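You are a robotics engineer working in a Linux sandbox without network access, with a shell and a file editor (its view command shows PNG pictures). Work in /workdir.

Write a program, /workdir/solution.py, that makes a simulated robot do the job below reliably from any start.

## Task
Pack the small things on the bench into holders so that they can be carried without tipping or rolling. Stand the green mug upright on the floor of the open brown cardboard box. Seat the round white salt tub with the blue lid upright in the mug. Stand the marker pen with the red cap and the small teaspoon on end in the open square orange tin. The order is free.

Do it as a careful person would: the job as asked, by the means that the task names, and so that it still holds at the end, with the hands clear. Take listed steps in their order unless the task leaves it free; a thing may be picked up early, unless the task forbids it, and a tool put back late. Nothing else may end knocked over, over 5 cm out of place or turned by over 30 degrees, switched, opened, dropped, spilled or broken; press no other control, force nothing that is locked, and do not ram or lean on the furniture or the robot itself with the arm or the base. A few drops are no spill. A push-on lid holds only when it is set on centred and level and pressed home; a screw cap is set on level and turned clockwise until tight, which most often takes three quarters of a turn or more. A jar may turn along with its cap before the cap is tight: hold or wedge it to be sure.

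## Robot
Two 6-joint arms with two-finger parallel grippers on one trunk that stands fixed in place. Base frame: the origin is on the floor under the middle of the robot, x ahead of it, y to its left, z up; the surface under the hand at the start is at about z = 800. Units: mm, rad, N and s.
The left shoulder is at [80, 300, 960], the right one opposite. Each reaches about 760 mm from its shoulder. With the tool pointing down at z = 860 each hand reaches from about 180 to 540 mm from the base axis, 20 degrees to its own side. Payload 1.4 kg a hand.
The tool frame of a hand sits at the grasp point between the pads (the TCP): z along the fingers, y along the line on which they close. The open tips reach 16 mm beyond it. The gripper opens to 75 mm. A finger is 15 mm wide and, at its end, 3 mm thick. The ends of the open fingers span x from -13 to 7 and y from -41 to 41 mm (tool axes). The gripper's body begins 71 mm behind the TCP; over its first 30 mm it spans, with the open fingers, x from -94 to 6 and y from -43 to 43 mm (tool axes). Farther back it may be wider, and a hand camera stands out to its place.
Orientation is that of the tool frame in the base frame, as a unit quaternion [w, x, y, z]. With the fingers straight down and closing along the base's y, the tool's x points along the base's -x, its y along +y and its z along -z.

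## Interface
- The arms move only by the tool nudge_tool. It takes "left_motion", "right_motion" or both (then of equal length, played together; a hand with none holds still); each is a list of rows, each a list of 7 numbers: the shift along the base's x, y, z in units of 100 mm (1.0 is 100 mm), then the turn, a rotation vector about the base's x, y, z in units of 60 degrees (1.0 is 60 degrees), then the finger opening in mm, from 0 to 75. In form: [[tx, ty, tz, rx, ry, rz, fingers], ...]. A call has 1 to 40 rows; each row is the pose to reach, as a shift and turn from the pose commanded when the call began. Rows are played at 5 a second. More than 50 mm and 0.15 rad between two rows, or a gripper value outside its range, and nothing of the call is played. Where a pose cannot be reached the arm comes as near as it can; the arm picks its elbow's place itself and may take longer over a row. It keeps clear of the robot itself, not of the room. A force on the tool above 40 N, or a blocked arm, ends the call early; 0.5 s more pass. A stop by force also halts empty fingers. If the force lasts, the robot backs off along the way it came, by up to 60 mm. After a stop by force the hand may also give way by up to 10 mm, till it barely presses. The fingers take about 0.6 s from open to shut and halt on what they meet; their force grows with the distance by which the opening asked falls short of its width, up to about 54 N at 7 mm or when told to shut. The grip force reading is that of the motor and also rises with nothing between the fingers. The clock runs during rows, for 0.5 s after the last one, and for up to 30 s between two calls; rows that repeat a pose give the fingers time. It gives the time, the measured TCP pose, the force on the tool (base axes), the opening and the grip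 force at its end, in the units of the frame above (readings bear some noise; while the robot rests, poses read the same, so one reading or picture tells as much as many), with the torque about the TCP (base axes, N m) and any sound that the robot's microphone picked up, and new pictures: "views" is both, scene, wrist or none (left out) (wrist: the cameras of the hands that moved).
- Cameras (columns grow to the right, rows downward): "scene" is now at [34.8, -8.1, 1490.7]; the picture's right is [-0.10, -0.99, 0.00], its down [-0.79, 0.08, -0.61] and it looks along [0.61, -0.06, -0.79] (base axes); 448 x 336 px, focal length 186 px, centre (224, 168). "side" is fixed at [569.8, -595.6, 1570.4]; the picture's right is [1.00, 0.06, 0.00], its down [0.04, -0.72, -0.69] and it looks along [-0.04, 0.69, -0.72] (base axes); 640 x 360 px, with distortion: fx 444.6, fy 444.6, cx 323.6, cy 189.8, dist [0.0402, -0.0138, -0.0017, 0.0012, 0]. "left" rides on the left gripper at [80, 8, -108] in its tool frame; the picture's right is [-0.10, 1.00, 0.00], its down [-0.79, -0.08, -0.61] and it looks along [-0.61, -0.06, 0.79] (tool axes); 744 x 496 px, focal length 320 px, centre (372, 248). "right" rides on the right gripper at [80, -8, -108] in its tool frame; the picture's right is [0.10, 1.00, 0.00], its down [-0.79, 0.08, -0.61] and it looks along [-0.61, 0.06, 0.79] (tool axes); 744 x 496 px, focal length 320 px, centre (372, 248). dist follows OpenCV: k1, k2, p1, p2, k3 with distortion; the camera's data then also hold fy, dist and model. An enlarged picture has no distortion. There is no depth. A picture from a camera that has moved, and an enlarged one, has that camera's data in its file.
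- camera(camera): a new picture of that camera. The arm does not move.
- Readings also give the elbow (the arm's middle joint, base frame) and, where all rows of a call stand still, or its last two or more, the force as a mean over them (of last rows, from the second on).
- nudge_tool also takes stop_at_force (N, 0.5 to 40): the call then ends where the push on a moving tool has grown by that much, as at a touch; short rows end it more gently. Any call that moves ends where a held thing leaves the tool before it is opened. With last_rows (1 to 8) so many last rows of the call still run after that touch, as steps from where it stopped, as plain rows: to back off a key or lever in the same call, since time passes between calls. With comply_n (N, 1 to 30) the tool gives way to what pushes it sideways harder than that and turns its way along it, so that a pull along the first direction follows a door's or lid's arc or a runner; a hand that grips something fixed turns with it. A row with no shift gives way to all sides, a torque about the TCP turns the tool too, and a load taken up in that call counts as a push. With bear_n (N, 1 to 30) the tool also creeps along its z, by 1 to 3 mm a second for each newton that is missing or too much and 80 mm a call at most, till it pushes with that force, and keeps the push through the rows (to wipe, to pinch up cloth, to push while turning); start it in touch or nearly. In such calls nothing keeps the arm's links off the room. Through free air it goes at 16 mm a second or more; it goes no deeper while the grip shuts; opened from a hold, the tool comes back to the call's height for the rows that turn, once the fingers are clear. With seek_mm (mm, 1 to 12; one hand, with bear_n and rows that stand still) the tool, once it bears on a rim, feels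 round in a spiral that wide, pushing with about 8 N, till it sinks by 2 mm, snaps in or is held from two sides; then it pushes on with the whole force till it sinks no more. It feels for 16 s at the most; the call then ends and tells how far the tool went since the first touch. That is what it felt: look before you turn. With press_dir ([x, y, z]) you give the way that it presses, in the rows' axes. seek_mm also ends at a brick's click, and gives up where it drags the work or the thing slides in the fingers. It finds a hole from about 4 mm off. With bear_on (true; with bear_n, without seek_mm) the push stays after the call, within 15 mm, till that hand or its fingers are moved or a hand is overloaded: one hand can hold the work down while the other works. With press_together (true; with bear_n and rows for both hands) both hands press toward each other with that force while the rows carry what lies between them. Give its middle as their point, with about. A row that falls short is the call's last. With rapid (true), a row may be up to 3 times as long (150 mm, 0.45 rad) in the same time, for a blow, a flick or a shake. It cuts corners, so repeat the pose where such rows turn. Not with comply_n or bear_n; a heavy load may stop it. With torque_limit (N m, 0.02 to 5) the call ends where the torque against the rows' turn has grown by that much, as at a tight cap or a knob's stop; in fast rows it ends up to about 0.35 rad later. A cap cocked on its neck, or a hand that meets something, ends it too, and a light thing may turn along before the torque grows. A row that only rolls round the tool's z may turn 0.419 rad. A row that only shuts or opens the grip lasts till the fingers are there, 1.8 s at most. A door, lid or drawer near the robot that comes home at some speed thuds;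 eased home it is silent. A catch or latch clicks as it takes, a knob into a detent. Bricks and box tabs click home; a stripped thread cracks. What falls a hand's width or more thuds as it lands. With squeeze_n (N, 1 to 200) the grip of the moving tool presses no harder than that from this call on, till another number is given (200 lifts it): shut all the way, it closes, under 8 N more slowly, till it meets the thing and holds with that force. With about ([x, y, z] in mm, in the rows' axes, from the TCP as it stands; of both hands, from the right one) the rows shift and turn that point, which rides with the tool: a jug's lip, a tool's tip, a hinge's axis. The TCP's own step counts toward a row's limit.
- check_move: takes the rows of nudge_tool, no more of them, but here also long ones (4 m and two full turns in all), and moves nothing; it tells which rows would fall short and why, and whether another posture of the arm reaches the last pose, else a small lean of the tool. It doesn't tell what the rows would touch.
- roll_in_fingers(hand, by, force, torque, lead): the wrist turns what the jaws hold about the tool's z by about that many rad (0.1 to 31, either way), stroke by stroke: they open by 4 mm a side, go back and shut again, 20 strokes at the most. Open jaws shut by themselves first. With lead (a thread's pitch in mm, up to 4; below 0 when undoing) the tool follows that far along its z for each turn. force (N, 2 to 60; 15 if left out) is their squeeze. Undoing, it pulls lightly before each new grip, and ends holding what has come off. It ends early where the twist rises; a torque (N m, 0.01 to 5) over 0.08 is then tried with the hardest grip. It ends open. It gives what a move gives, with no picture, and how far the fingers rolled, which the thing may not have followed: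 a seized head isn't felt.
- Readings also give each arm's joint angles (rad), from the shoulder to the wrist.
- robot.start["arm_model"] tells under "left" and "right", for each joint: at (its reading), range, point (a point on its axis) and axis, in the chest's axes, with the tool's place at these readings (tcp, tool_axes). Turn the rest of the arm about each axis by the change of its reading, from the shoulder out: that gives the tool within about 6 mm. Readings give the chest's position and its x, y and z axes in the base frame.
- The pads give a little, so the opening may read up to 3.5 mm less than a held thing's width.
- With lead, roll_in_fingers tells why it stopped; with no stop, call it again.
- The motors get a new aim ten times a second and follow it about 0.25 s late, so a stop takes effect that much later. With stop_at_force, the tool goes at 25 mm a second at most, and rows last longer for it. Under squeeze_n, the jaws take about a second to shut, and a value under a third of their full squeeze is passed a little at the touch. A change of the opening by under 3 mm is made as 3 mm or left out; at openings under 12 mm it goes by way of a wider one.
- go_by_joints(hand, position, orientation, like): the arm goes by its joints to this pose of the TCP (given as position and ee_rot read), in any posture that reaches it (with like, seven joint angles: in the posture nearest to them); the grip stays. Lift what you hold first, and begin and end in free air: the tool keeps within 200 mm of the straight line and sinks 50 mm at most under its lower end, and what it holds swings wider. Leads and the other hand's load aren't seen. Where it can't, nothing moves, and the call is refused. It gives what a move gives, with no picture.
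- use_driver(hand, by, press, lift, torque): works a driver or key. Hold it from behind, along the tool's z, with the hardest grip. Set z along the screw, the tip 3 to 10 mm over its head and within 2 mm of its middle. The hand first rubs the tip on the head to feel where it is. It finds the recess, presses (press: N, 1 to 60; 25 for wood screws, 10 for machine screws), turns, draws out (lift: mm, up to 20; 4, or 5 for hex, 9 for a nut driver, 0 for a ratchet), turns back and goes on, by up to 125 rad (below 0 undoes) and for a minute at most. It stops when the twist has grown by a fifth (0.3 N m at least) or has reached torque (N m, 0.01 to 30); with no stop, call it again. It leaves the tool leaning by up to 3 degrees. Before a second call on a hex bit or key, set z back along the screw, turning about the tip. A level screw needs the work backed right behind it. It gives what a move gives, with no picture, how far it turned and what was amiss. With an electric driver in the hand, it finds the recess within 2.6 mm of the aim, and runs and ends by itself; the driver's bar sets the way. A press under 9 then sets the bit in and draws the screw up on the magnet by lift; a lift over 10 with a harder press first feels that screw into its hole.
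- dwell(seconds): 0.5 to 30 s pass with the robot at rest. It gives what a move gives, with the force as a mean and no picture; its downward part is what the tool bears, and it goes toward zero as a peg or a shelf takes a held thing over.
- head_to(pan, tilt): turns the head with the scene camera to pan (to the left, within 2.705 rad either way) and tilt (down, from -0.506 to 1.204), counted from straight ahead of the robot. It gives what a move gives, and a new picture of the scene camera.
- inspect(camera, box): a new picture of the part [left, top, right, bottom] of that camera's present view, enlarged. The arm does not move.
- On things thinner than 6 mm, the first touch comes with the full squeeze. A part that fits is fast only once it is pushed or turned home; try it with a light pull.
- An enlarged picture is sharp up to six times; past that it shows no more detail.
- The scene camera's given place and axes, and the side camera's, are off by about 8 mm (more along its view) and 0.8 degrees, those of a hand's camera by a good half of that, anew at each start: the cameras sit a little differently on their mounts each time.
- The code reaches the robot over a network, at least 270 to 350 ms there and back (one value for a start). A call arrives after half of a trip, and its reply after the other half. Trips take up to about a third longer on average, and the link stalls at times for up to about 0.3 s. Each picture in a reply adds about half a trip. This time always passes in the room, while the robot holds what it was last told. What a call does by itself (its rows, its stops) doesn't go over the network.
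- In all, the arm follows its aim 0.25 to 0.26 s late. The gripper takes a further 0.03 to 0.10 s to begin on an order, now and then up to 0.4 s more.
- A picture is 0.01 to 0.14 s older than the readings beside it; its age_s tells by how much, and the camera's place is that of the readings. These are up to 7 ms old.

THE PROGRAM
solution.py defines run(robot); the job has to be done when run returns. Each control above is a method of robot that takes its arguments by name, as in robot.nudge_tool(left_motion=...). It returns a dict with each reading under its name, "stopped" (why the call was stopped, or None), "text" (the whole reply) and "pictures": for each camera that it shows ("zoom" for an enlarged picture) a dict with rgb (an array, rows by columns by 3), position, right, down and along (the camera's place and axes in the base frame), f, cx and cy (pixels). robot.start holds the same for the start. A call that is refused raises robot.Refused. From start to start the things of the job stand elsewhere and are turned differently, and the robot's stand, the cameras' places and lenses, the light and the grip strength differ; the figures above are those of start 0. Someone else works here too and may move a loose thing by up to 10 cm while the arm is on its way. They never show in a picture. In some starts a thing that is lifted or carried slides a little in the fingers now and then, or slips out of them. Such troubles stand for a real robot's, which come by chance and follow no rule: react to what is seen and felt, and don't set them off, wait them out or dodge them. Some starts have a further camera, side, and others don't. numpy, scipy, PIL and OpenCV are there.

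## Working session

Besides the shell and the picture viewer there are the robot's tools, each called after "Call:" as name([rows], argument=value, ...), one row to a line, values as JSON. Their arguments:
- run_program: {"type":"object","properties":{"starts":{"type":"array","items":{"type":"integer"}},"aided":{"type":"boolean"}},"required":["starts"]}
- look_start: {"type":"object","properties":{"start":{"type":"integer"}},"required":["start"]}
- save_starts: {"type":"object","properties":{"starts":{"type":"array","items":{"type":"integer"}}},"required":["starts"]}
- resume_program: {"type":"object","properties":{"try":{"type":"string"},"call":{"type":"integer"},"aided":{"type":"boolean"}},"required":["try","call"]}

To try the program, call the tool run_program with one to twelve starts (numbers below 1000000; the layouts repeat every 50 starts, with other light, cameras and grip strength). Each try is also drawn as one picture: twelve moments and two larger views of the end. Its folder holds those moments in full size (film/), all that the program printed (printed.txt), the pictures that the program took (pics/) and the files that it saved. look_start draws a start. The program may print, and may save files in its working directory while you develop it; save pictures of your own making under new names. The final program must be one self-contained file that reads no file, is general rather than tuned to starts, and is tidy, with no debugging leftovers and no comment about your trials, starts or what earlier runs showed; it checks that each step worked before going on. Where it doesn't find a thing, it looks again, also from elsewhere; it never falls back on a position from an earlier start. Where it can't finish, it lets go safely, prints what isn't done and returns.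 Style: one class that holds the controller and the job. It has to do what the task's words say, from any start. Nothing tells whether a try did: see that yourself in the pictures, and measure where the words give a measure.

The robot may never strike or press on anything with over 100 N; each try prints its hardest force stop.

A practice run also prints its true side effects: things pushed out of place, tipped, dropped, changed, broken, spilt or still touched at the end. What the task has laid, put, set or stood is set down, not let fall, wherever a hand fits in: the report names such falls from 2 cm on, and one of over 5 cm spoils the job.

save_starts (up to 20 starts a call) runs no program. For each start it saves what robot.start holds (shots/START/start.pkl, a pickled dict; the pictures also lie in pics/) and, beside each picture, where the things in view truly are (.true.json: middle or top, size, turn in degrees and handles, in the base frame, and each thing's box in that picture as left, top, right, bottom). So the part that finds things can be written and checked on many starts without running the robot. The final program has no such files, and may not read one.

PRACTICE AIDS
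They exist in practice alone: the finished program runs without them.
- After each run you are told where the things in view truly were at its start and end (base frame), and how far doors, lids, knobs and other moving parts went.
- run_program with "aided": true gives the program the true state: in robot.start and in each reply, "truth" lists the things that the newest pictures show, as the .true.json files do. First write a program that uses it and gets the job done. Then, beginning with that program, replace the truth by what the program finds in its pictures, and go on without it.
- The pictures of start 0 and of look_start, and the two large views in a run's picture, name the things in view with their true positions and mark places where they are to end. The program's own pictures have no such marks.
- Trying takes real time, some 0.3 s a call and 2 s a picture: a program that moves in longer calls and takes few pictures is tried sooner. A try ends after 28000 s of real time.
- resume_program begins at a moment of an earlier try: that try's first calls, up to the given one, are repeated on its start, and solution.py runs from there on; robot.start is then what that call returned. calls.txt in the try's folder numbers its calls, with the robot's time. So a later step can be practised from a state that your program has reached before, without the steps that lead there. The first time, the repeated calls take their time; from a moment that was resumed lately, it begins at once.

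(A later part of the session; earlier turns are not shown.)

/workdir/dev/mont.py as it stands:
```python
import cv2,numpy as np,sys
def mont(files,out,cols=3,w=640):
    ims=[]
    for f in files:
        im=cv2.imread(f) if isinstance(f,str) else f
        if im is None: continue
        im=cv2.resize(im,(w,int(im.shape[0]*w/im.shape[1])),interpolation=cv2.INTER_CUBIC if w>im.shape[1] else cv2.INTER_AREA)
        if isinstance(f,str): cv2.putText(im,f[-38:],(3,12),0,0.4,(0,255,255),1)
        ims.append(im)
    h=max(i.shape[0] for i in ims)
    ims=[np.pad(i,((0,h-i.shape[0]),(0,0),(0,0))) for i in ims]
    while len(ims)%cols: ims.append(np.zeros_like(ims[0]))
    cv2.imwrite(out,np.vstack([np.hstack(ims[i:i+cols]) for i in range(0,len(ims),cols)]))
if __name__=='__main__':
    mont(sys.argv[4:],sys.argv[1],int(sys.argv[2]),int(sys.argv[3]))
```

```bash
cd /workdir/dev && ls ../runs/048_start222/ | head -80; cat lg.py; python lg.py 048_start222 right 240 471 | cut -c1-230 | head -220
```

```text
calls.txt
film
film.png
log.pkl
out.txt
pics
printed.txt
solution.py
v0060_take_left.jpg
v0065_take_left.jpg
v0068_take_left.jpg
v0075_take_left.jpg
v0084_held_left.jpg
v0093_held_left.jpg
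v0093_held_right.jpg
v0093_held_scene.jpg
v0124_take_left.jpg
v0130_take_left.jpg
v0133_take_left.jpg
v0137_take_left.jpg
v0142_held_left.jpg
v0148_held_left.jpg
v0148_held_right.jpg
v0148_held_scene.jpg
v0177_take_left.jpg
v0186_take_left.jpg
v0192_take_left.jpg
v0201_take_left.jpg
v0207_held_left.jpg
v0215_held_left.jpg
v0215_held_right.jpg
v0215_held_scene.jpg
v0246_take_right.jpg
v0252_take_right.jpg
v0255_take_right.jpg
v0259_take_right.jpg
v0285_survey_left.jpg
v0285_survey_right.jpg
v0285_survey_scene.jpg
v0287_take_right.jpg
v0316_survey_left.jpg
v0316_survey_right.jpg
v0316_survey_scene.jpg
v0353_survey_left.jpg
v0353_survey_right.jpg
v0353_survey_scene.jpg
v0390_survey_left.jpg
v0390_survey_right.jpg
v0390_survey_scene.jpg
v0427_survey_left.jpg
v0427_survey_right.jpg
v0427_survey_scene.jpg
v0429_take_right.jpg
v0434_take_right.jpg
v0437_take_right.jpg
v0441_take_right.jpg
v0446_held_right.jpg
v0453_held_left.jpg
v0453_held_right.jpg
v0453_held_scene.jpg
import pickle,sys,numpy as np
np.set_printoptions(precision=2,suppress=True,linewidth=200)
L=__import__('replay').load_log(f'/workdir/runs/{sys.argv[1]}')
h=sys.argv[2]
for i in range(int(sys.argv[3]),min(int(sys.argv[4])+1,len(L))):
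    n,k,o=L[i]
    if n!='nudge_tool' or isinstance(o,str): 
        if n not in('inspect','camera'): print(i,n,o if isinstance(o,str) else '')
        continue
    if h+'_motion' not in k: continue
    r=np.array(k[h+'_motion'])
    t=[l for l in o['text'].split('\n') if 'out of reach' in l or 'stopped' in l or 'posture' in l]
    print(i,len(r),(r[-1,:6]*[100,100,100,60,60,60]).round(0).astype(int),np.round(o[h+'_position']).astype(int),np.array(o[h+'_joint angles'])[[0,1,3,4,5,6]],np.round(o[h+'_contact_force']).astype(int),(t[0][:int(sys.argv[5])] if t and len(sys.argv)>5 else 'F' if t else ''))
244 13 [ 120  135 -176  -21   51  -33] [ 411 -236  887] [0.16 0.51 1.55 1.04 1.54 0.06] [-6 -1 -2] 
246 1 [  1   0 -10   0   0   0] [ 414 -236  878] [0.16 0.53 1.56 1.02 1.54 0.06] [0 0 1] 
247 1 [ -1   0 -10   0   1   0] [ 415 -236  869] [0.16 0.55 1.57 1.   1.54 0.07] [-4 -1  1] 
248 1 [-2  0 -7  0  0  0] [ 414 -236  862] [0.16 0.56 1.58 0.98 1.54 0.07] [0 1 1] 
249 1 [ -1   0 -10   0   0   0] [ 413 -236  852] [0.16 0.57 1.6  0.95 1.54 0.07] [0 0 2] 
250 1 [ 0  0 -4  0  0  0] [ 413 -236  848] [0.16 0.58 1.61 0.94 1.54 0.07] [0 1 2] 
252 1 [ 0 -1 -8  0  0  0] [ 413 -236  840] [0.16 0.59 1.62 0.91 1.54 0.07] [0 0 2] 
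253 1 [ 0 -1 -8  0  0  0] [ 412 -236  832] [0.16 0.59 1.65 0.88 1.54 0.07] [0 0 2] 
255 1 [ 0 -1 -8  0  0  0] [ 413 -236  825] [0.15 0.61 1.66 0.86 1.54 0.07] [0 1 2] 
256 1 [ 0 -1 -7  0  0  0] [ 411 -236  816] [0.15 0.63 1.67 0.84 1.54 0.07] [-2  1  2] 
257 1 [1 0 0 0 0 0] [ 413 -237  816] [0.15 0.63 1.67 0.83 1.54 0.07] [-1  1  2] 
259 5 [0 0 0 0 0 0] [ 413 -237  816] [0.15 0.63 1.67 0.83 1.54 0.07] [-1  0  2] 
260 3 [0 0 0 0 0 0] [ 413 -237  816] [0.15 0.63 1.67 0.83 1.54 0.07] [0 0 1] 
261 14 [  0   0 159   0   0   0] [ 410 -238  911] [0.15 0.52 1.45 1.18 1.54 0.07] [ 2  1 -2] F
262 dwell 
263 5 [0 0 0 0 0 0] [ 410 -237  910] [0.15 0.52 1.45 1.18 1.54 0.07] [0 0 1] 
264 7 [ 1  0 65  0  0  0] [ 410 -238  971] [0.15 0.52 1.21 1.43 1.54 0.07] [-3 -2 -3] 
265 13 [-110 -138   93   20  -55   34] [ 301 -377 1068] [-0.77 -0.23  1.83  1.42  0.59 -1.45] [ 1 -2  2] 
285 10 [  61  131 -186   -4   13  -34] [ 362 -245  886] [ 0.19 -0.26  2.59  0.04  1.6   0.03] [-1 -1  2] 
287 7 [-23  -3  61   0   0   0] [ 336 -248  940] [ 0.2  -0.46  2.48  0.37  1.6   0.03] [-2 -2 -4] 
288 9 [ -37 -128  124    4  -13   33] [ 300 -374 1065] [-0.77 -0.26  1.86  1.39  0.59 -1.43] [ 0  2 -2] 
325 11 [104  42 -59 -12  39 -39] [ 402 -335 1010] [-0.11  0.19  1.49  1.18  1.51 -0.12] [ 1 -1  1] 
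327 9 [-20 256  -2   0   0  45] [ 387  -81 1008] [ 0.58  0.38  1.25  1.23  1.49 -0.2 ] [2 0 0] 
329 11 [ 197 -223    0   10  -25  -44] [ 582 -300 1012] [-0.01  0.46  1.26  0.66  1.54 -0.04] [-7  0 -4] 
331 9 [-28 229  -2   1   0  24] [ 554  -72 1007] [ 0.43  0.56  1.14  0.68  1.55 -0.01] [-3 -2 -1] 
333 14 [-254 -304   57    5  -12   16] [ 304 -376 1062] [-0.75 -0.25  1.86  1.36  0.61 -1.41] [ 3 -2  2] 
362 11 [101  44 -56 -12  38 -39] [ 399 -332 1006] [-0.11  0.17  1.53  1.16  1.51 -0.12] [-7  0 -5] 
364 9 [-16 254   2   0   0  45] [ 385  -79 1008] [ 0.58  0.38  1.25  1.22  1.49 -0.19] [-3 -2  0] 
366 11 [ 199 -225    0   10  -25  -44] [ 582 -300 1013] [-0.01  0.46  1.27  0.66  1.55 -0.04] [-7  0 -2] 
368 9 [-28 229  -4   1   0  24] [ 556  -77 1007] [ 0.41  0.56  1.15  0.68  1.54 -0.02] [-4 -2 -2] 
370 14 [-256 -299   57    5  -12   16] [ 302 -375 1061] [-0.75 -0.25  1.86  1.37  0.61 -1.43] [ 3 -2  0] 
399 11 [102  43 -55 -12  38 -40] [ 401 -330 1007] [-0.1   0.17  1.52  1.16  1.52 -0.11] [-7  0 -3] 
401 9 [-18 252   1   0   0  45] [ 385  -80 1009] [ 0.58  0.38  1.25  1.22  1.49 -0.2 ] [2 1 2] 
403 11 [ 199 -224   -1   10  -25  -44] [ 580 -302 1012] [-0.01  0.46  1.27  0.66  1.54 -0.04] [-5  0 -2] 
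405 9 [-27 230  -2   1   0  24] [ 556  -75 1011] [ 0.42  0.56  1.13  0.69  1.54 -0.02] [-5 -2 -2] 
407 14 [-257 -301   53    5  -12   16] [ 303 -374 1058] [-0.75 -0.26  1.88  1.35  0.61 -1.41] [1 0 0] 
427 13 [ -72  140 -175  -20   52  -31] [ 229 -234  886] [ 0.3  -0.14  2.33  0.92  1.53  0.15] [ 1 -1  1] 
429 1 [  1   0 -10   0   0   0] [ 230 -233  875] [ 0.31 -0.11  2.35  0.87  1.54  0.15] [0 0 2] 
430 1 [  0  -1 -10   0   0   0] [ 230 -234  864] [ 0.3  -0.08  2.38  0.83  1.54  0.15] [-2  0  0] 
431 1 [  0   0 -10   0   0   0] [ 231 -233  855] [ 0.31 -0.06  2.4   0.78  1.55  0.16] [-2 -1  1] 
432 1 [ 0  0 -5  0  0  0] [ 230 -234  850] [ 0.31 -0.04  2.41  0.76  1.54  0.16] [1 1 1] 
434 1 [ 0 -1 -9  0  0  0] [ 230 -235  841] [ 0.3  -0.02  2.43  0.72  1.54  0.15] [-1  1  0] 
435 1 [ 0  0 -9  0  0  0] [ 230 -234  833] [ 0.3  -0.    2.45  0.67  1.54  0.15] [-1 -1  1] 
437 1 [ 0  0 -8  0  0  0] [ 231 -234  824] [0.3  0.02 2.47 0.63 1.54 0.15] [0 0 3] 
438 1 [ 0  0 -7  0  0  0] [ 230 -234  818] [0.3  0.04 2.48 0.6  1.54 0.15] [0 0 2] 
439 1 [ 0  0 -1  0  0  0] [ 230 -234  817] [0.3  0.05 2.48 0.6  1.54 0.15] [-3  0  2] 
441 5 [0 0 0 0 0 0] [ 230 -234  817] [0.3  0.05 2.48 0.6  1.53 0.15] [-2  2  4] 
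442 3 [0 0 0 0 0 0] [ 230 -234  817] [0.3  0.05 2.48 0.6  1.53 0.15] [-1  1  2] 
443 5 [ 1  0 36  0  0  0] [ 227 -236  847] [ 0.3  -0.03  2.42  0.76  1.54  0.15] [ 0  1 -3] 
444 1 [ 3  1  4  0 -1  0] [ 231 -235  852] [ 0.3  -0.05  2.4   0.77  1.54  0.15] [-2 -1 -2] 
446 22 [111 253 150   4 -22  79] [ 345   19 1006] [ 0.89  0.43  1.21  1.16  1.54 -0.65] [2 2 2] 
447 7 [  -8    2 -140  -16   12    3] [337  24 871] [ 0.92  0.77  1.18  1.17  1.54 -0.68] [1 2 2] 
448 1 [ -2  -2 -10  -1   0   0] [336  22 862] [ 0.92  0.79  1.18  1.16  1.54 -0.68] [-1 -1  2] 
449 1 [-2 -1 -7  0  0  0] [335  20 853] [ 0.92  0.79  1.22  1.13  1.54 -0.68] [1 1 1] 
453 2 [ -1   1 -11   1   0  -1] [334  21 843] [ 0.92  0.8   1.26  1.08  1.54 -0.67] [2 1 1] 
454 2 [  0   0 -11   1   0  -1] [334  21 833] [ 0.92  0.8   1.3   1.02  1.54 -0.65] [0 0 1] 
455 2 [ 0  0 -8  0  0  0] [334  21 825] [ 0.92  0.8   1.32  0.99  1.54 -0.65] [1 0 1] 
456 2 [ 0  0 -5  0  0  0] [334  22 821] [ 0.92  0.81  1.33  0.98  1.54 -0.65] [-1 -1  0] 
457 2 [ 0  0 -5  0  0  0] [333  21 818] [ 0.92  0.81  1.33  0.98  1.53 -0.65] [ 0 -1  3] 
458 2 [ 1  0 -5  0  0  0] [333  21 818] [ 0.92  0.81  1.33  0.98  1.53 -0.65] [ 0 -1  5] 
459 2 [ 0  0 -5  0  0  0] [333  21 817] [ 0.92  0.81  1.33  0.98  1.53 -0.65] [0 0 6] 
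460 1 [0 0 6 0 0 0] [333  21 818] [ 0.92  0.81  1.33  0.98  1.53 -0.65] [0 0 5] 
461 3 [0 0 0 0 0 0] [333  21 818] [ 0.92  0.81  1.33  0.98  1.53 -0.65] [-1 -1  4] 
462 5 [0 0 0 0 0 0] [339  22 819] [ 0.91  0.81  1.32  0.96  1.55 -0.65] [ 0 -1  4] 
463 7 [ 0  0 65  0  0  0] [332  16 862] [ 0.91  0.78  1.21  1.16  1.54 -0.65] [ 0 -1 -3] 
464 7 [ 1  0 65  0  0  0] [335  19 932] [ 0.91  0.76  0.96  1.42  1.54 -0.66] [ 3  3 -1] 
465 16 [ -35 -395  132   50  -26  -44] [ 299 -375 1068] [-0.77 -0.25  1.84  1.42  0.59 -1.46] [ 2 -1  0] 
```

```bash
cd /workdir/dev && cat ../runs/048_start222/printed.txt | head; sed -n '/MOVE spoon/,$p' ../runs/048_start222/out.txt | grep -v '^    ' | cut -c1-230 | head -150
```

```text
MOVE spoon right 40.6 relay [-55.5   0.   16. ] 4/0/0 call 244
  take look [-2.2  0.  -0.3  0.   0.  -0.2] 1.0 0.97 0.62
  take look [-0.4 -0.3 -0.2  0.   0.   0.1] 1.0 0.99 0.61
  take look [ 0.3 -0.3 -0.3  0.   0.  -0.2] 1.0 0.97 0.62
  take look [ 0.9 -0.3 -0.3  0.   0.  -0.2] 1.0 0.97 0.62
  grip 8.1 39.5 [-0.8, -0.2, 2.1] [ 0.6 -0.1  0.2]
!! 261 stopped in row 9 (right hand): the held thing left the tool; the commanded pose is now the measured one []
Trouble: the right arm was stopped (stopped in row 9 (right hand): the held thing left the tool; the commanded pose is now the measured one).
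  locate box [(array([536.5, 233.7, 800. ]), 69, np.float64(0.96), np.float64(2.52))]
  locate tub [(array([509.7, 259.6, 811. ]), 29, np.float64(0.81), np.float64(1.52))]
  locate tin [(array([ 369.7, -150.7,  800. ]), 16, np.float64(0.77), np.float64(2.55))]
  locate mug [(array([509.4, 258.6, 804. ]), 4, np.float64(0.89), np.float64(1.52))]
  locate pen [(array([ 361.2, -179.5,  872.2]), 61, np.float64(0.54), np.float64(1.1))]
  locate spoon [(array([ 367.3, -245.8,  800. ]), -173, np.float64(0.71), np.float64(1.31)), (array([ 995.1, -546.3,  800. ]), 170, np.float64(0.35), np.float64(2.1))]
MOVE spoon right 20.3 relay [-15.    0.   16.6] 7/42/0 call 285
  take look [ 0.7 11.7  0.6  0.   0.  -3.1] 0.05 0.11 0.88
Trouble: the spoon is not where it was.
  locate box [(array([536.5, 233.7, 800. ]), 69, np.float64(0.96), np.float64(2.52))]
  locate tub [(array([509.8, 259.6, 811. ]), 28, np.float64(0.81), np.float64(1.53))]
  locate tin [(array([ 369.8, -150.9,  800. ]), 16, np.float64(0.77), np.float64(2.55))]
  locate mug [(array([509.4, 258.5, 804. ]), 5, np.float64(0.9), np.float64(1.52))]
  locate pen [(array([ 361. , -179.5,  872.1]), 62, np.float64(0.54), np.float64(1.1))]
  locate spoon [(array([ 367.3, -245.8,  800. ]), -173, np.float64(0.0), np.float64(1.32))]
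  locate spoon [(array([ 367.3, -245.8,  800. ]), -173, np.float64(0.0), np.float64(1.32))]
  locate spoon [(array([ 280.2, -229.7,  800. ]), -172, np.float64(0.64), np.float64(1.94)), (array([ 996. , -546.1,  800. ]), 170, np.float64(0.35), np.float64(2.15))]
  locate spoon [(array([ 280.2, -229.7,  800. ]), -172, np.float64(0.64), np.float64(1.94)), (array([ 280.6, -229.4,  815. ]), -167, np.float64(0.53), np.float64(1.94))]
  locate spoon [(array([ 438.2, -406.8,  815. ]), -52, np.float64(0.38), np.float64(1.65)), (array([ 434.3, -409.2,  815. ]), -46, np.float64(0.37), np.float64(1.65))]
  locate spoon [(array([193.3, 133.9, 815. ]), -89, np.float64(0.46), np.float64(1.92)), (array([193.1, 142.6, 800. ]), -89, np.float64(0.44), np.float64(1.94))]
  locate spoon [(array([953. , 307.5, 800. ]), -97, np.float64(0.12), np.float64(0.94)), (array([949.9, 333.3, 800. ]), 114, np.float64(0.12), np.float64(0.91))]
  locate spoon [(array([511.4, 579.5, 815. ]), 11, np.float64(0.32), np.float64(1.0)), (array([703.6, 579.6, 815. ]), 8, np.float64(0.16), np.float64(1.0))]
  locate spoon [(array([ 278.9, -231.7,  800. ]), -170, np.float64(0.4), np.float64(0.86)), (array([ 737.4, -423. ,  800. ]), -20, np.float64(0.4), np.float64(0.21))]
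  locate spoon [(array([ 308.7, -224.5,  815. ]), 4, np.float64(0.47), np.float64(0.57)), (array([ 278.9, -231.7,  800. ]), -170, np.float64(0.4), np.float64(0.86))]
  locate spoon [(array([919.3, 518.1, 800. ]), 152, np.float64(0.31), np.float64(1.0)), (array([828.9, 122.9, 800. ]), 166, np.float64(0.27), np.float64(1.0))]
  locate spoon [(array([867.7, 501.8, 815. ]), 72, np.float64(0.31), np.float64(1.0)), (array([919.3, 518.1, 800. ]), 152, np.float64(0.31), np.float64(1.0))]
  locate spoon [(array([ 737.5, -456.7,  800. ]), 4, np.float64(0.26), np.float64(1.0)), (array([828.4, 121. , 800. ]), 176, np.float64(0.23), np.float64(1.0))]
  locate spoon [(array([ 737.5, -456.7,  800. ]), 4, np.float64(0.26), np.float64(1.0)), (array([ 743.4, -461.1,  815. ]), -170, np.float64(0.26), np.float64(1.0))]
  locate spoon [(array([ 537.5, -620.5,  800. ]), 1, np.float64(0.48), np.float64(1.0)), (array([ 603.6, -674.7,  800. ]), 101, np.float64(0.24), np.float64(1.0))]
  locate spoon [(array([ 546.6, -617.4,  815. ]), -9, np.float64(0.54), np.float64(1.0)), (array([ 513.8, -619. ,  815. ]), -10, np.float64(0.54), np.float64(1.0))]
  locate spoon [(array([254.7,  50. , 800. ]), -88, np.float64(0.6), np.float64(0.91)), (array([255.4,  41.5, 800. ]), 92, np.float64(0.4), np.float64(0.87))]
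  locate spoon [(array([253.4,  35.9, 815. ]), -93, np.float64(0.62), np.float64(0.79)), (array([254.7,  50. , 800. ]), -88, np.float64(0.6), np.float64(0.91))]
  locate spoon [(array([ 731.9, -402.1,  800. ]), -4, np.float64(0.24), np.float64(0.94)), (array([ 813.6, -537.7,  800. ]), 0, np.float64(0.16), np.float64(1.0))]
  locate spoon [(array([ 745.7, -394.9,  815. ]), -5, np.float64(0.28), np.float64(1.0)), (array([ 731.9, -402.1,  800. ]), -4, np.float64(0.24), np.float64(0.94))]
  locate spoon [(array([617.8, 557.8, 800. ]), -101, np.float64(0.18), np.float64(0.76)), (array([955.6, 300.7, 800. ]), -97, np.float64(0.1), np.float64(0.54))]
  locate spoon [(array([617.8, 557.8, 800. ]), -101, np.float64(0.18), np.float64(0.76)), (array([783.6, 183.7, 815. ]), -88, np.float64(0.17), np.float64(1.0))]
Trouble: the spoon is nowhere to be seen.
  locate box [(array([536.5, 233.8, 800. ]), 69, np.float64(0.95), np.float64(2.51))]
  locate tub [(array([509.8, 259.7, 811. ]), 28, np.float64(0.81), np.float64(1.53))]
  locate tin [(array([ 369.7, -150.6,  800. ]), 16, np.float64(0.78), np.float64(2.58))]
  locate mug [(array([509.4, 258.6, 804. ]), 5, np.float64(0.9), np.float64(1.52))]
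  locate pen [(array([ 360.8, -179.2,  872. ]), 63, np.float64(0.55), np.float64(1.1))]
  locate spoon [(array([ 280.5, -229.7,  800. ]), -172, np.float64(0.66), np.float64(1.94)), (array([ 995.8, -546.2,  800. ]), 170, np.float64(0.36), np.float64(2.16))]
  locate spoon [(array([ 280.5, -229.7,  800. ]), -172, np.float64(0.66), np.float64(1.94)), (array([ 281. , -229.4,  815. ]), -167, np.float64(0.54), np.float64(1.94))]
  locate spoon [(array([ 429.6, -404.4,  815. ]), -50, np.float64(0.4), np.float64(1.61)), (array([ 458.5, -393.9,  815. ]), -86, np.float64(0.4), np.float64(1.6))]
  locate spoon [(array([182.6, 451.5, 815. ]), 95, np.float64(0.47), np.float64(2.0)), (array([191. , 389.1, 815. ]), 94, np.float64(0.28), np.float64(2.0))]
  locate spoon [(array([954.3, 305.9, 800. ]), -97, np.float64(0.12), np.float64(0.95)), (array([949.8, 337.4, 800. ]), 114, np.float64(0.12), np.float64(0.87))]
  locate spoon [(array([508.5, 578.2, 815. ]), 9, np.float64(0.3), np.float64(1.0)), (array([735.5, 579.4, 815. ]), 168, np.float64(0.21), np.float64(1.0))]
  locate spoon [(array([ 279.4, -231.6,  800. ]), -170, np.float64(0.4), np.float64(0.86)), (array([826.4, 121.2, 800. ]), 175, np.float64(0.22), np.float64(1.0))]
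  locate spoon [(array([ 314.9, -222.1,  815. ]), 6, np.float64(0.47), np.float64(0.54)), (array([ 279.4, -231.6,  800. ]), -170, np.float64(0.4), np.float64(0.86))]
  locate spoon [(array([919.6, 516.5, 800. ]), 151, np.float64(0.3), np.float64(1.0)), (array([829.7, 122.2, 800. ]), 165, np.float64(0.27), np.float64(1.0))]
  locate spoon [(array([867.8, 501.3, 815. ]), 71, np.float64(0.32), np.float64(1.0)), (array([764.4, 467.3, 815. ]), 89, np.float64(0.31), np.float64(1.0))]
  locate spoon [(array([ 735.6, -455.9,  800. ]), 3, np.float64(0.29), np.float64(1.0)), (array([828.8, 121. , 800. ]), 176, np.float64(0.23), np.float64(1.0))]
  locate spoon [(array([ 735.6, -455.9,  800. ]), 3, np.float64(0.29), np.float64(1.0)), (array([ 743.9, -460. ,  815. ]), -170, np.float64(0.26), np.float64(1.0))]
  locate spoon [(array([ 603.7, -675.5,  800. ]), 101, np.float64(0.24), np.float64(1.0)), (array([814.9, 448.8, 800. ]), -123, np.float64(0.04), np.float64(0.69))]
  locate spoon [(array([ 514.3, -618.9,  815. ]), -10, np.float64(0.53), np.float64(1.0)), (array([ 546.4, -616.8,  815. ]), -8, np.float64(0.53), np.float64(1.0))]
  locate spoon [(array([253.4,  51.8, 800. ]), -88, np.float64(0.63), np.float64(0.91)), (array([253.9,  42.7, 800. ]), 91, np.float64(0.44), np.float64(0.87))]
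  locate spoon [(array([253.4,  51.8, 800. ]), -88, np.float64(0.63), np.float64(0.91)), (array([251.8,  36.2, 815. ]), -93, np.float64(0.63), np.float64(0.79))]
  locate spoon [(array([ 732.4, -402.5,  800. ]), -4, np.float64(0.25), np.float64(0.92)), (array([ 811.3, -409.9,  800. ]), -3, np.float64(0.17), np.float64(1.0))]
  locate spoon [(array([ 747.3, -396.1,  815. ]), -5, np.float64(0.28), np.float64(1.0)), (array([ 732.4, -402.5,  800. ]), -4, np.float64(0.25), np.float64(0.92))]
  locate spoon [(array([614.8, 561.5, 800. ]), -101, np.float64(0.19), np.float64(0.78)), (array([787.6, 210.6, 800. ]), 82, np.float64(0.14), np.float64(1.0))]
  locate spoon [(array([614.8, 561.5, 800. ]), -101, np.float64(0.19), np.float64(0.78)), (array([782.5, 183.3, 815. ]), -88, np.float64(0.17), np.float64(1.0))]
Trouble: the spoon is nowhere to be seen.
  locate box [(array([536.5, 233.8, 800. ]), 69, np.float64(0.96), np.float64(2.51))]
  locate tub [(array([509.8, 259.6, 811. ]), 27, np.float64(0.81), np.float64(1.53))]
  locate tin [(array([ 369.8, -150.6,  800. ]), 16, np.float64(0.77), np.float64(2.59))]
  locate mug [(array([509.4, 258.6, 804. ]), 5, np.float64(0.9), np.float64(1.52))]
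  locate pen [(array([ 360.8, -179.4,  872. ]), 63, np.float64(0.54), np.float64(1.1))]
  locate spoon [(array([ 280. , -229.8,  800. ]), -172, np.float64(0.65), np.float64(1.94)), (array([ 364.9, -214.8,  800. ]), 12, np.float64(0.46), np.float64(1.05))]
  locate spoon [(array([ 280. , -229.8,  800. ]), -172, np.float64(0.65), np.float64(1.94)), (array([ 280.2, -229.6,  815. ]), -167, np.float64(0.53), np.float64(1.94))]
  locate spoon [(array([ 435.1, -409.4,  815. ]), -51, np.float64(0.4), np.float64(1.66)), (array([ 466.1, -399.6,  815. ]), -90, np.float64(0.4), np.float64(1.65))]
  locate spoon [(array([182.6, 451.5, 815. ]), 94, np.float64(0.46), np.float64(2.0)), (array([192.7, 402.1, 815. ]), 89, np.float64(0.29), np.float64(2.0))]
  locate spoon [(array([953.8, 306.6, 800. ]), -98, np.float64(0.12), np.float64(0.96)), (array([ 937.5, -560.6,  800. ]), 132, np.float64(0.02), np.float64(0.91))]
  locate spoon [(array([510.3, 578. , 815. ]), 9, np.float64(0.29), np.float64(1.0)), (array([738.3, 579.8, 815. ]), 169, np.float64(0.18), np.float64(1.0))]
  locate spoon [(array([ 278.3, -231.5,  800. ]), -170, np.float64(0.32), np.float64(0.86)), (array([826.3, 121.6, 800. ]), 175, np.float64(0.22), np.float64(1.0))]
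  locate spoon [(array([ 749.7, -436.1,  815. ]), -21, np.float64(0.34), np.float64(0.21)), (array([ 278.3, -231.5,  800. ]), -170, np.float64(0.32), np.float64(0.86))]
  locate spoon [(array([919.5, 517.9, 800. ]), 152, np.float64(0.32), np.float64(1.0)), (array([830.1, 122.8, 800. ]), 165, np.float64(0.26), np.float64(1.0))]
  locate spoon [(array([919.5, 517.9, 800. ]), 152, np.float64(0.32), np.float64(1.0)), (array([763.9, 467.5, 815. ]), 89, np.float64(0.31), np.float64(1.0))]
  locate spoon [(array([ 691. , -446.2,  800. ]), 11, np.float64(0.23), np.float64(1.0)), (array([ 636.2, -474.7,  800. ]), 16, np.float64(0.22), np.float64(1.0))]
  locate spoon [(array([ 654.5, -445.4,  815. ]), -33, np.float64(0.26), np.float64(1.0)), (array([784. , 179.5, 815. ]), -87, np.float64(0.24), np.float64(1.0))]
  locate spoon [(array([ 538.1, -620.5,  800. ]), 1, np.float64(0.48), np.float64(1.0)), (array([ 603.4, -675. ,  800. ]), 101, np.float64(0.24), np.float64(1.0))]
  locate spoon [(array([ 546.3, -617.1,  815. ]), -9, np.float64(0.53), np.float64(1.0)), (array([ 513.9, -618.8,  815. ]), -11, np.float64(0.53), np.float64(1.0))]
  locate spoon [(array([252.5,  51.7, 800. ]), -88, np.float64(0.64), np.float64(0.91)), (array([252.5,  43.7, 800. ]), 87, np.float64(0.42), np.float64(0.87))]
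  locate spoon [(array([252.5,  51.7, 800. ]), -88, np.float64(0.64), np.float64(0.91)), (array([251.5,  36.5, 815. ]), -92, np.float64(0.62), np.float64(0.79))]
  locate spoon [(array([ 733.2, -402.5,  800. ]), -4, np.float64(0.24), np.float64(0.95)), (array([ 737.7, -393.4,  800. ]), 175, np.float64(0.2), np.float64(1.0))]
  locate spoon [(array([ 746.4, -395.4,  815. ]), -5, np.float64(0.29), np.float64(1.0)), (array([ 733.2, -402.5,  800. ]), -4, np.float64(0.24), np.float64(0.95))]
  locate spoon [(array([613.7, 555.9, 800. ]), -101, np.float64(0.17), np.float64(0.74)), (array([788.5, 211.6, 800. ]), 82, np.float64(0.13), np.float64(1.0))]
  locate spoon [(array([613.7, 555.9, 800. ]), -101, np.float64(0.17), np.float64(0.74)), (array([783.1, 183.1, 815. ]), -88, np.float64(0.17), np.float64(1.0))]
Trouble: the spoon is nowhere to be seen.
  locate box [(array([536.4, 233.8, 800. ]), 69, np.float64(0.96), np.float64(2.51))]
  locate tub [(array([509.8, 259.7, 811. ]), 29, np.float64(0.82), np.float64(1.52))]
  locate tin [(array([ 369.8, -150.6,  800. ]), 16, np.float64(0.78), np.float64(2.6))]
  locate mug [(array([509.4, 258.6, 804. ]), 5, np.float64(0.89), np.float64(1.52))]
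  locate pen [(array([ 360.8, -179.4,  872. ]), 63, np.float64(0.54), np.float64(1.09))]
  locate spoon [(array([ 280.2, -229.7,  800. ]), -172, np.float64(0.67), np.float64(1.94)), (array([ 363.9, -215. ,  800. ]), 12, np.float64(0.46), np.float64(1.08))]
MOVE spoon right 20.2 relay [51.5  0.  16. ] 8/0/0 call 427
  take look [ 0.2  0.5 -0.1  0.   0.   0.4] 0.96 0.87 1.0
  take look [ 0.1 -0.2 -0.1  0.   0.   0. ] 0.96 0.88 1.0
  take look [ 0.2  0.4 -0.4  0.   0.  -0.1] 0.95 0.87 0.91
  take look [ 1.  -0.7 -0.1  0.   0.  -0.6] 0.95 0.87 0.74
  grip 26.9 35.7 [-1.7, 1.6, 3.5] [ 1.3  0.2 -0.1]
  in hand [ 0.4 -0.5  0.   0.  -2.1  0. ] 0.92 0.9 [np.float64(0.51)] 26.9
  put cost 11.938493855956867
  in hand [ 0.1 -0.6 -2.1 -0.3  1.6 -1.4] 0.92 0.83 [np.float64(0.07), np.float64(0.68), np.float64(0.51)] 26.9
  unloaded [333.5  17.4 814.4]
  locate box [(array([536.5, 233.8, 800. ]), 69, np.float64(0.96), np.float64(2.52))]
  locate tub [(array([509.8, 259.7, 811. ]), 27, np.float64(0.81), np.float64(1.53))]
  locate tin [(array([ 369.7, -150.8,  800. ]), 16, np.float64(0.77), np.float64(2.56))]
  locate mug [(array([509.4, 258.6, 804. ]), 5, np.float64(0.9), np.float64(1.52))]
  locate pen [(array([ 360.8, -179.5,  872. ]), 62, np.float64(0.53), np.float64(1.11))]
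  locate spoon [(array([334.5,  69.1, 800. ]), -90, np.float64(0.68), np.float64(2.92))]
Not done: the spoon is not in the tin.
cpu 170.10078675 MB 407
```

```bash
cd /workdir/runs/048_start222 && python ../../dev/mont.py /tmp/m.jpg 3 640 v0259_take_right.jpg v0285_survey_scene.jpg v0287_take_right.jpg v0316_survey_scene.jpg v0316_survey_right.jpg v0427_survey_scene.jpg
```

```text
(no output)
```

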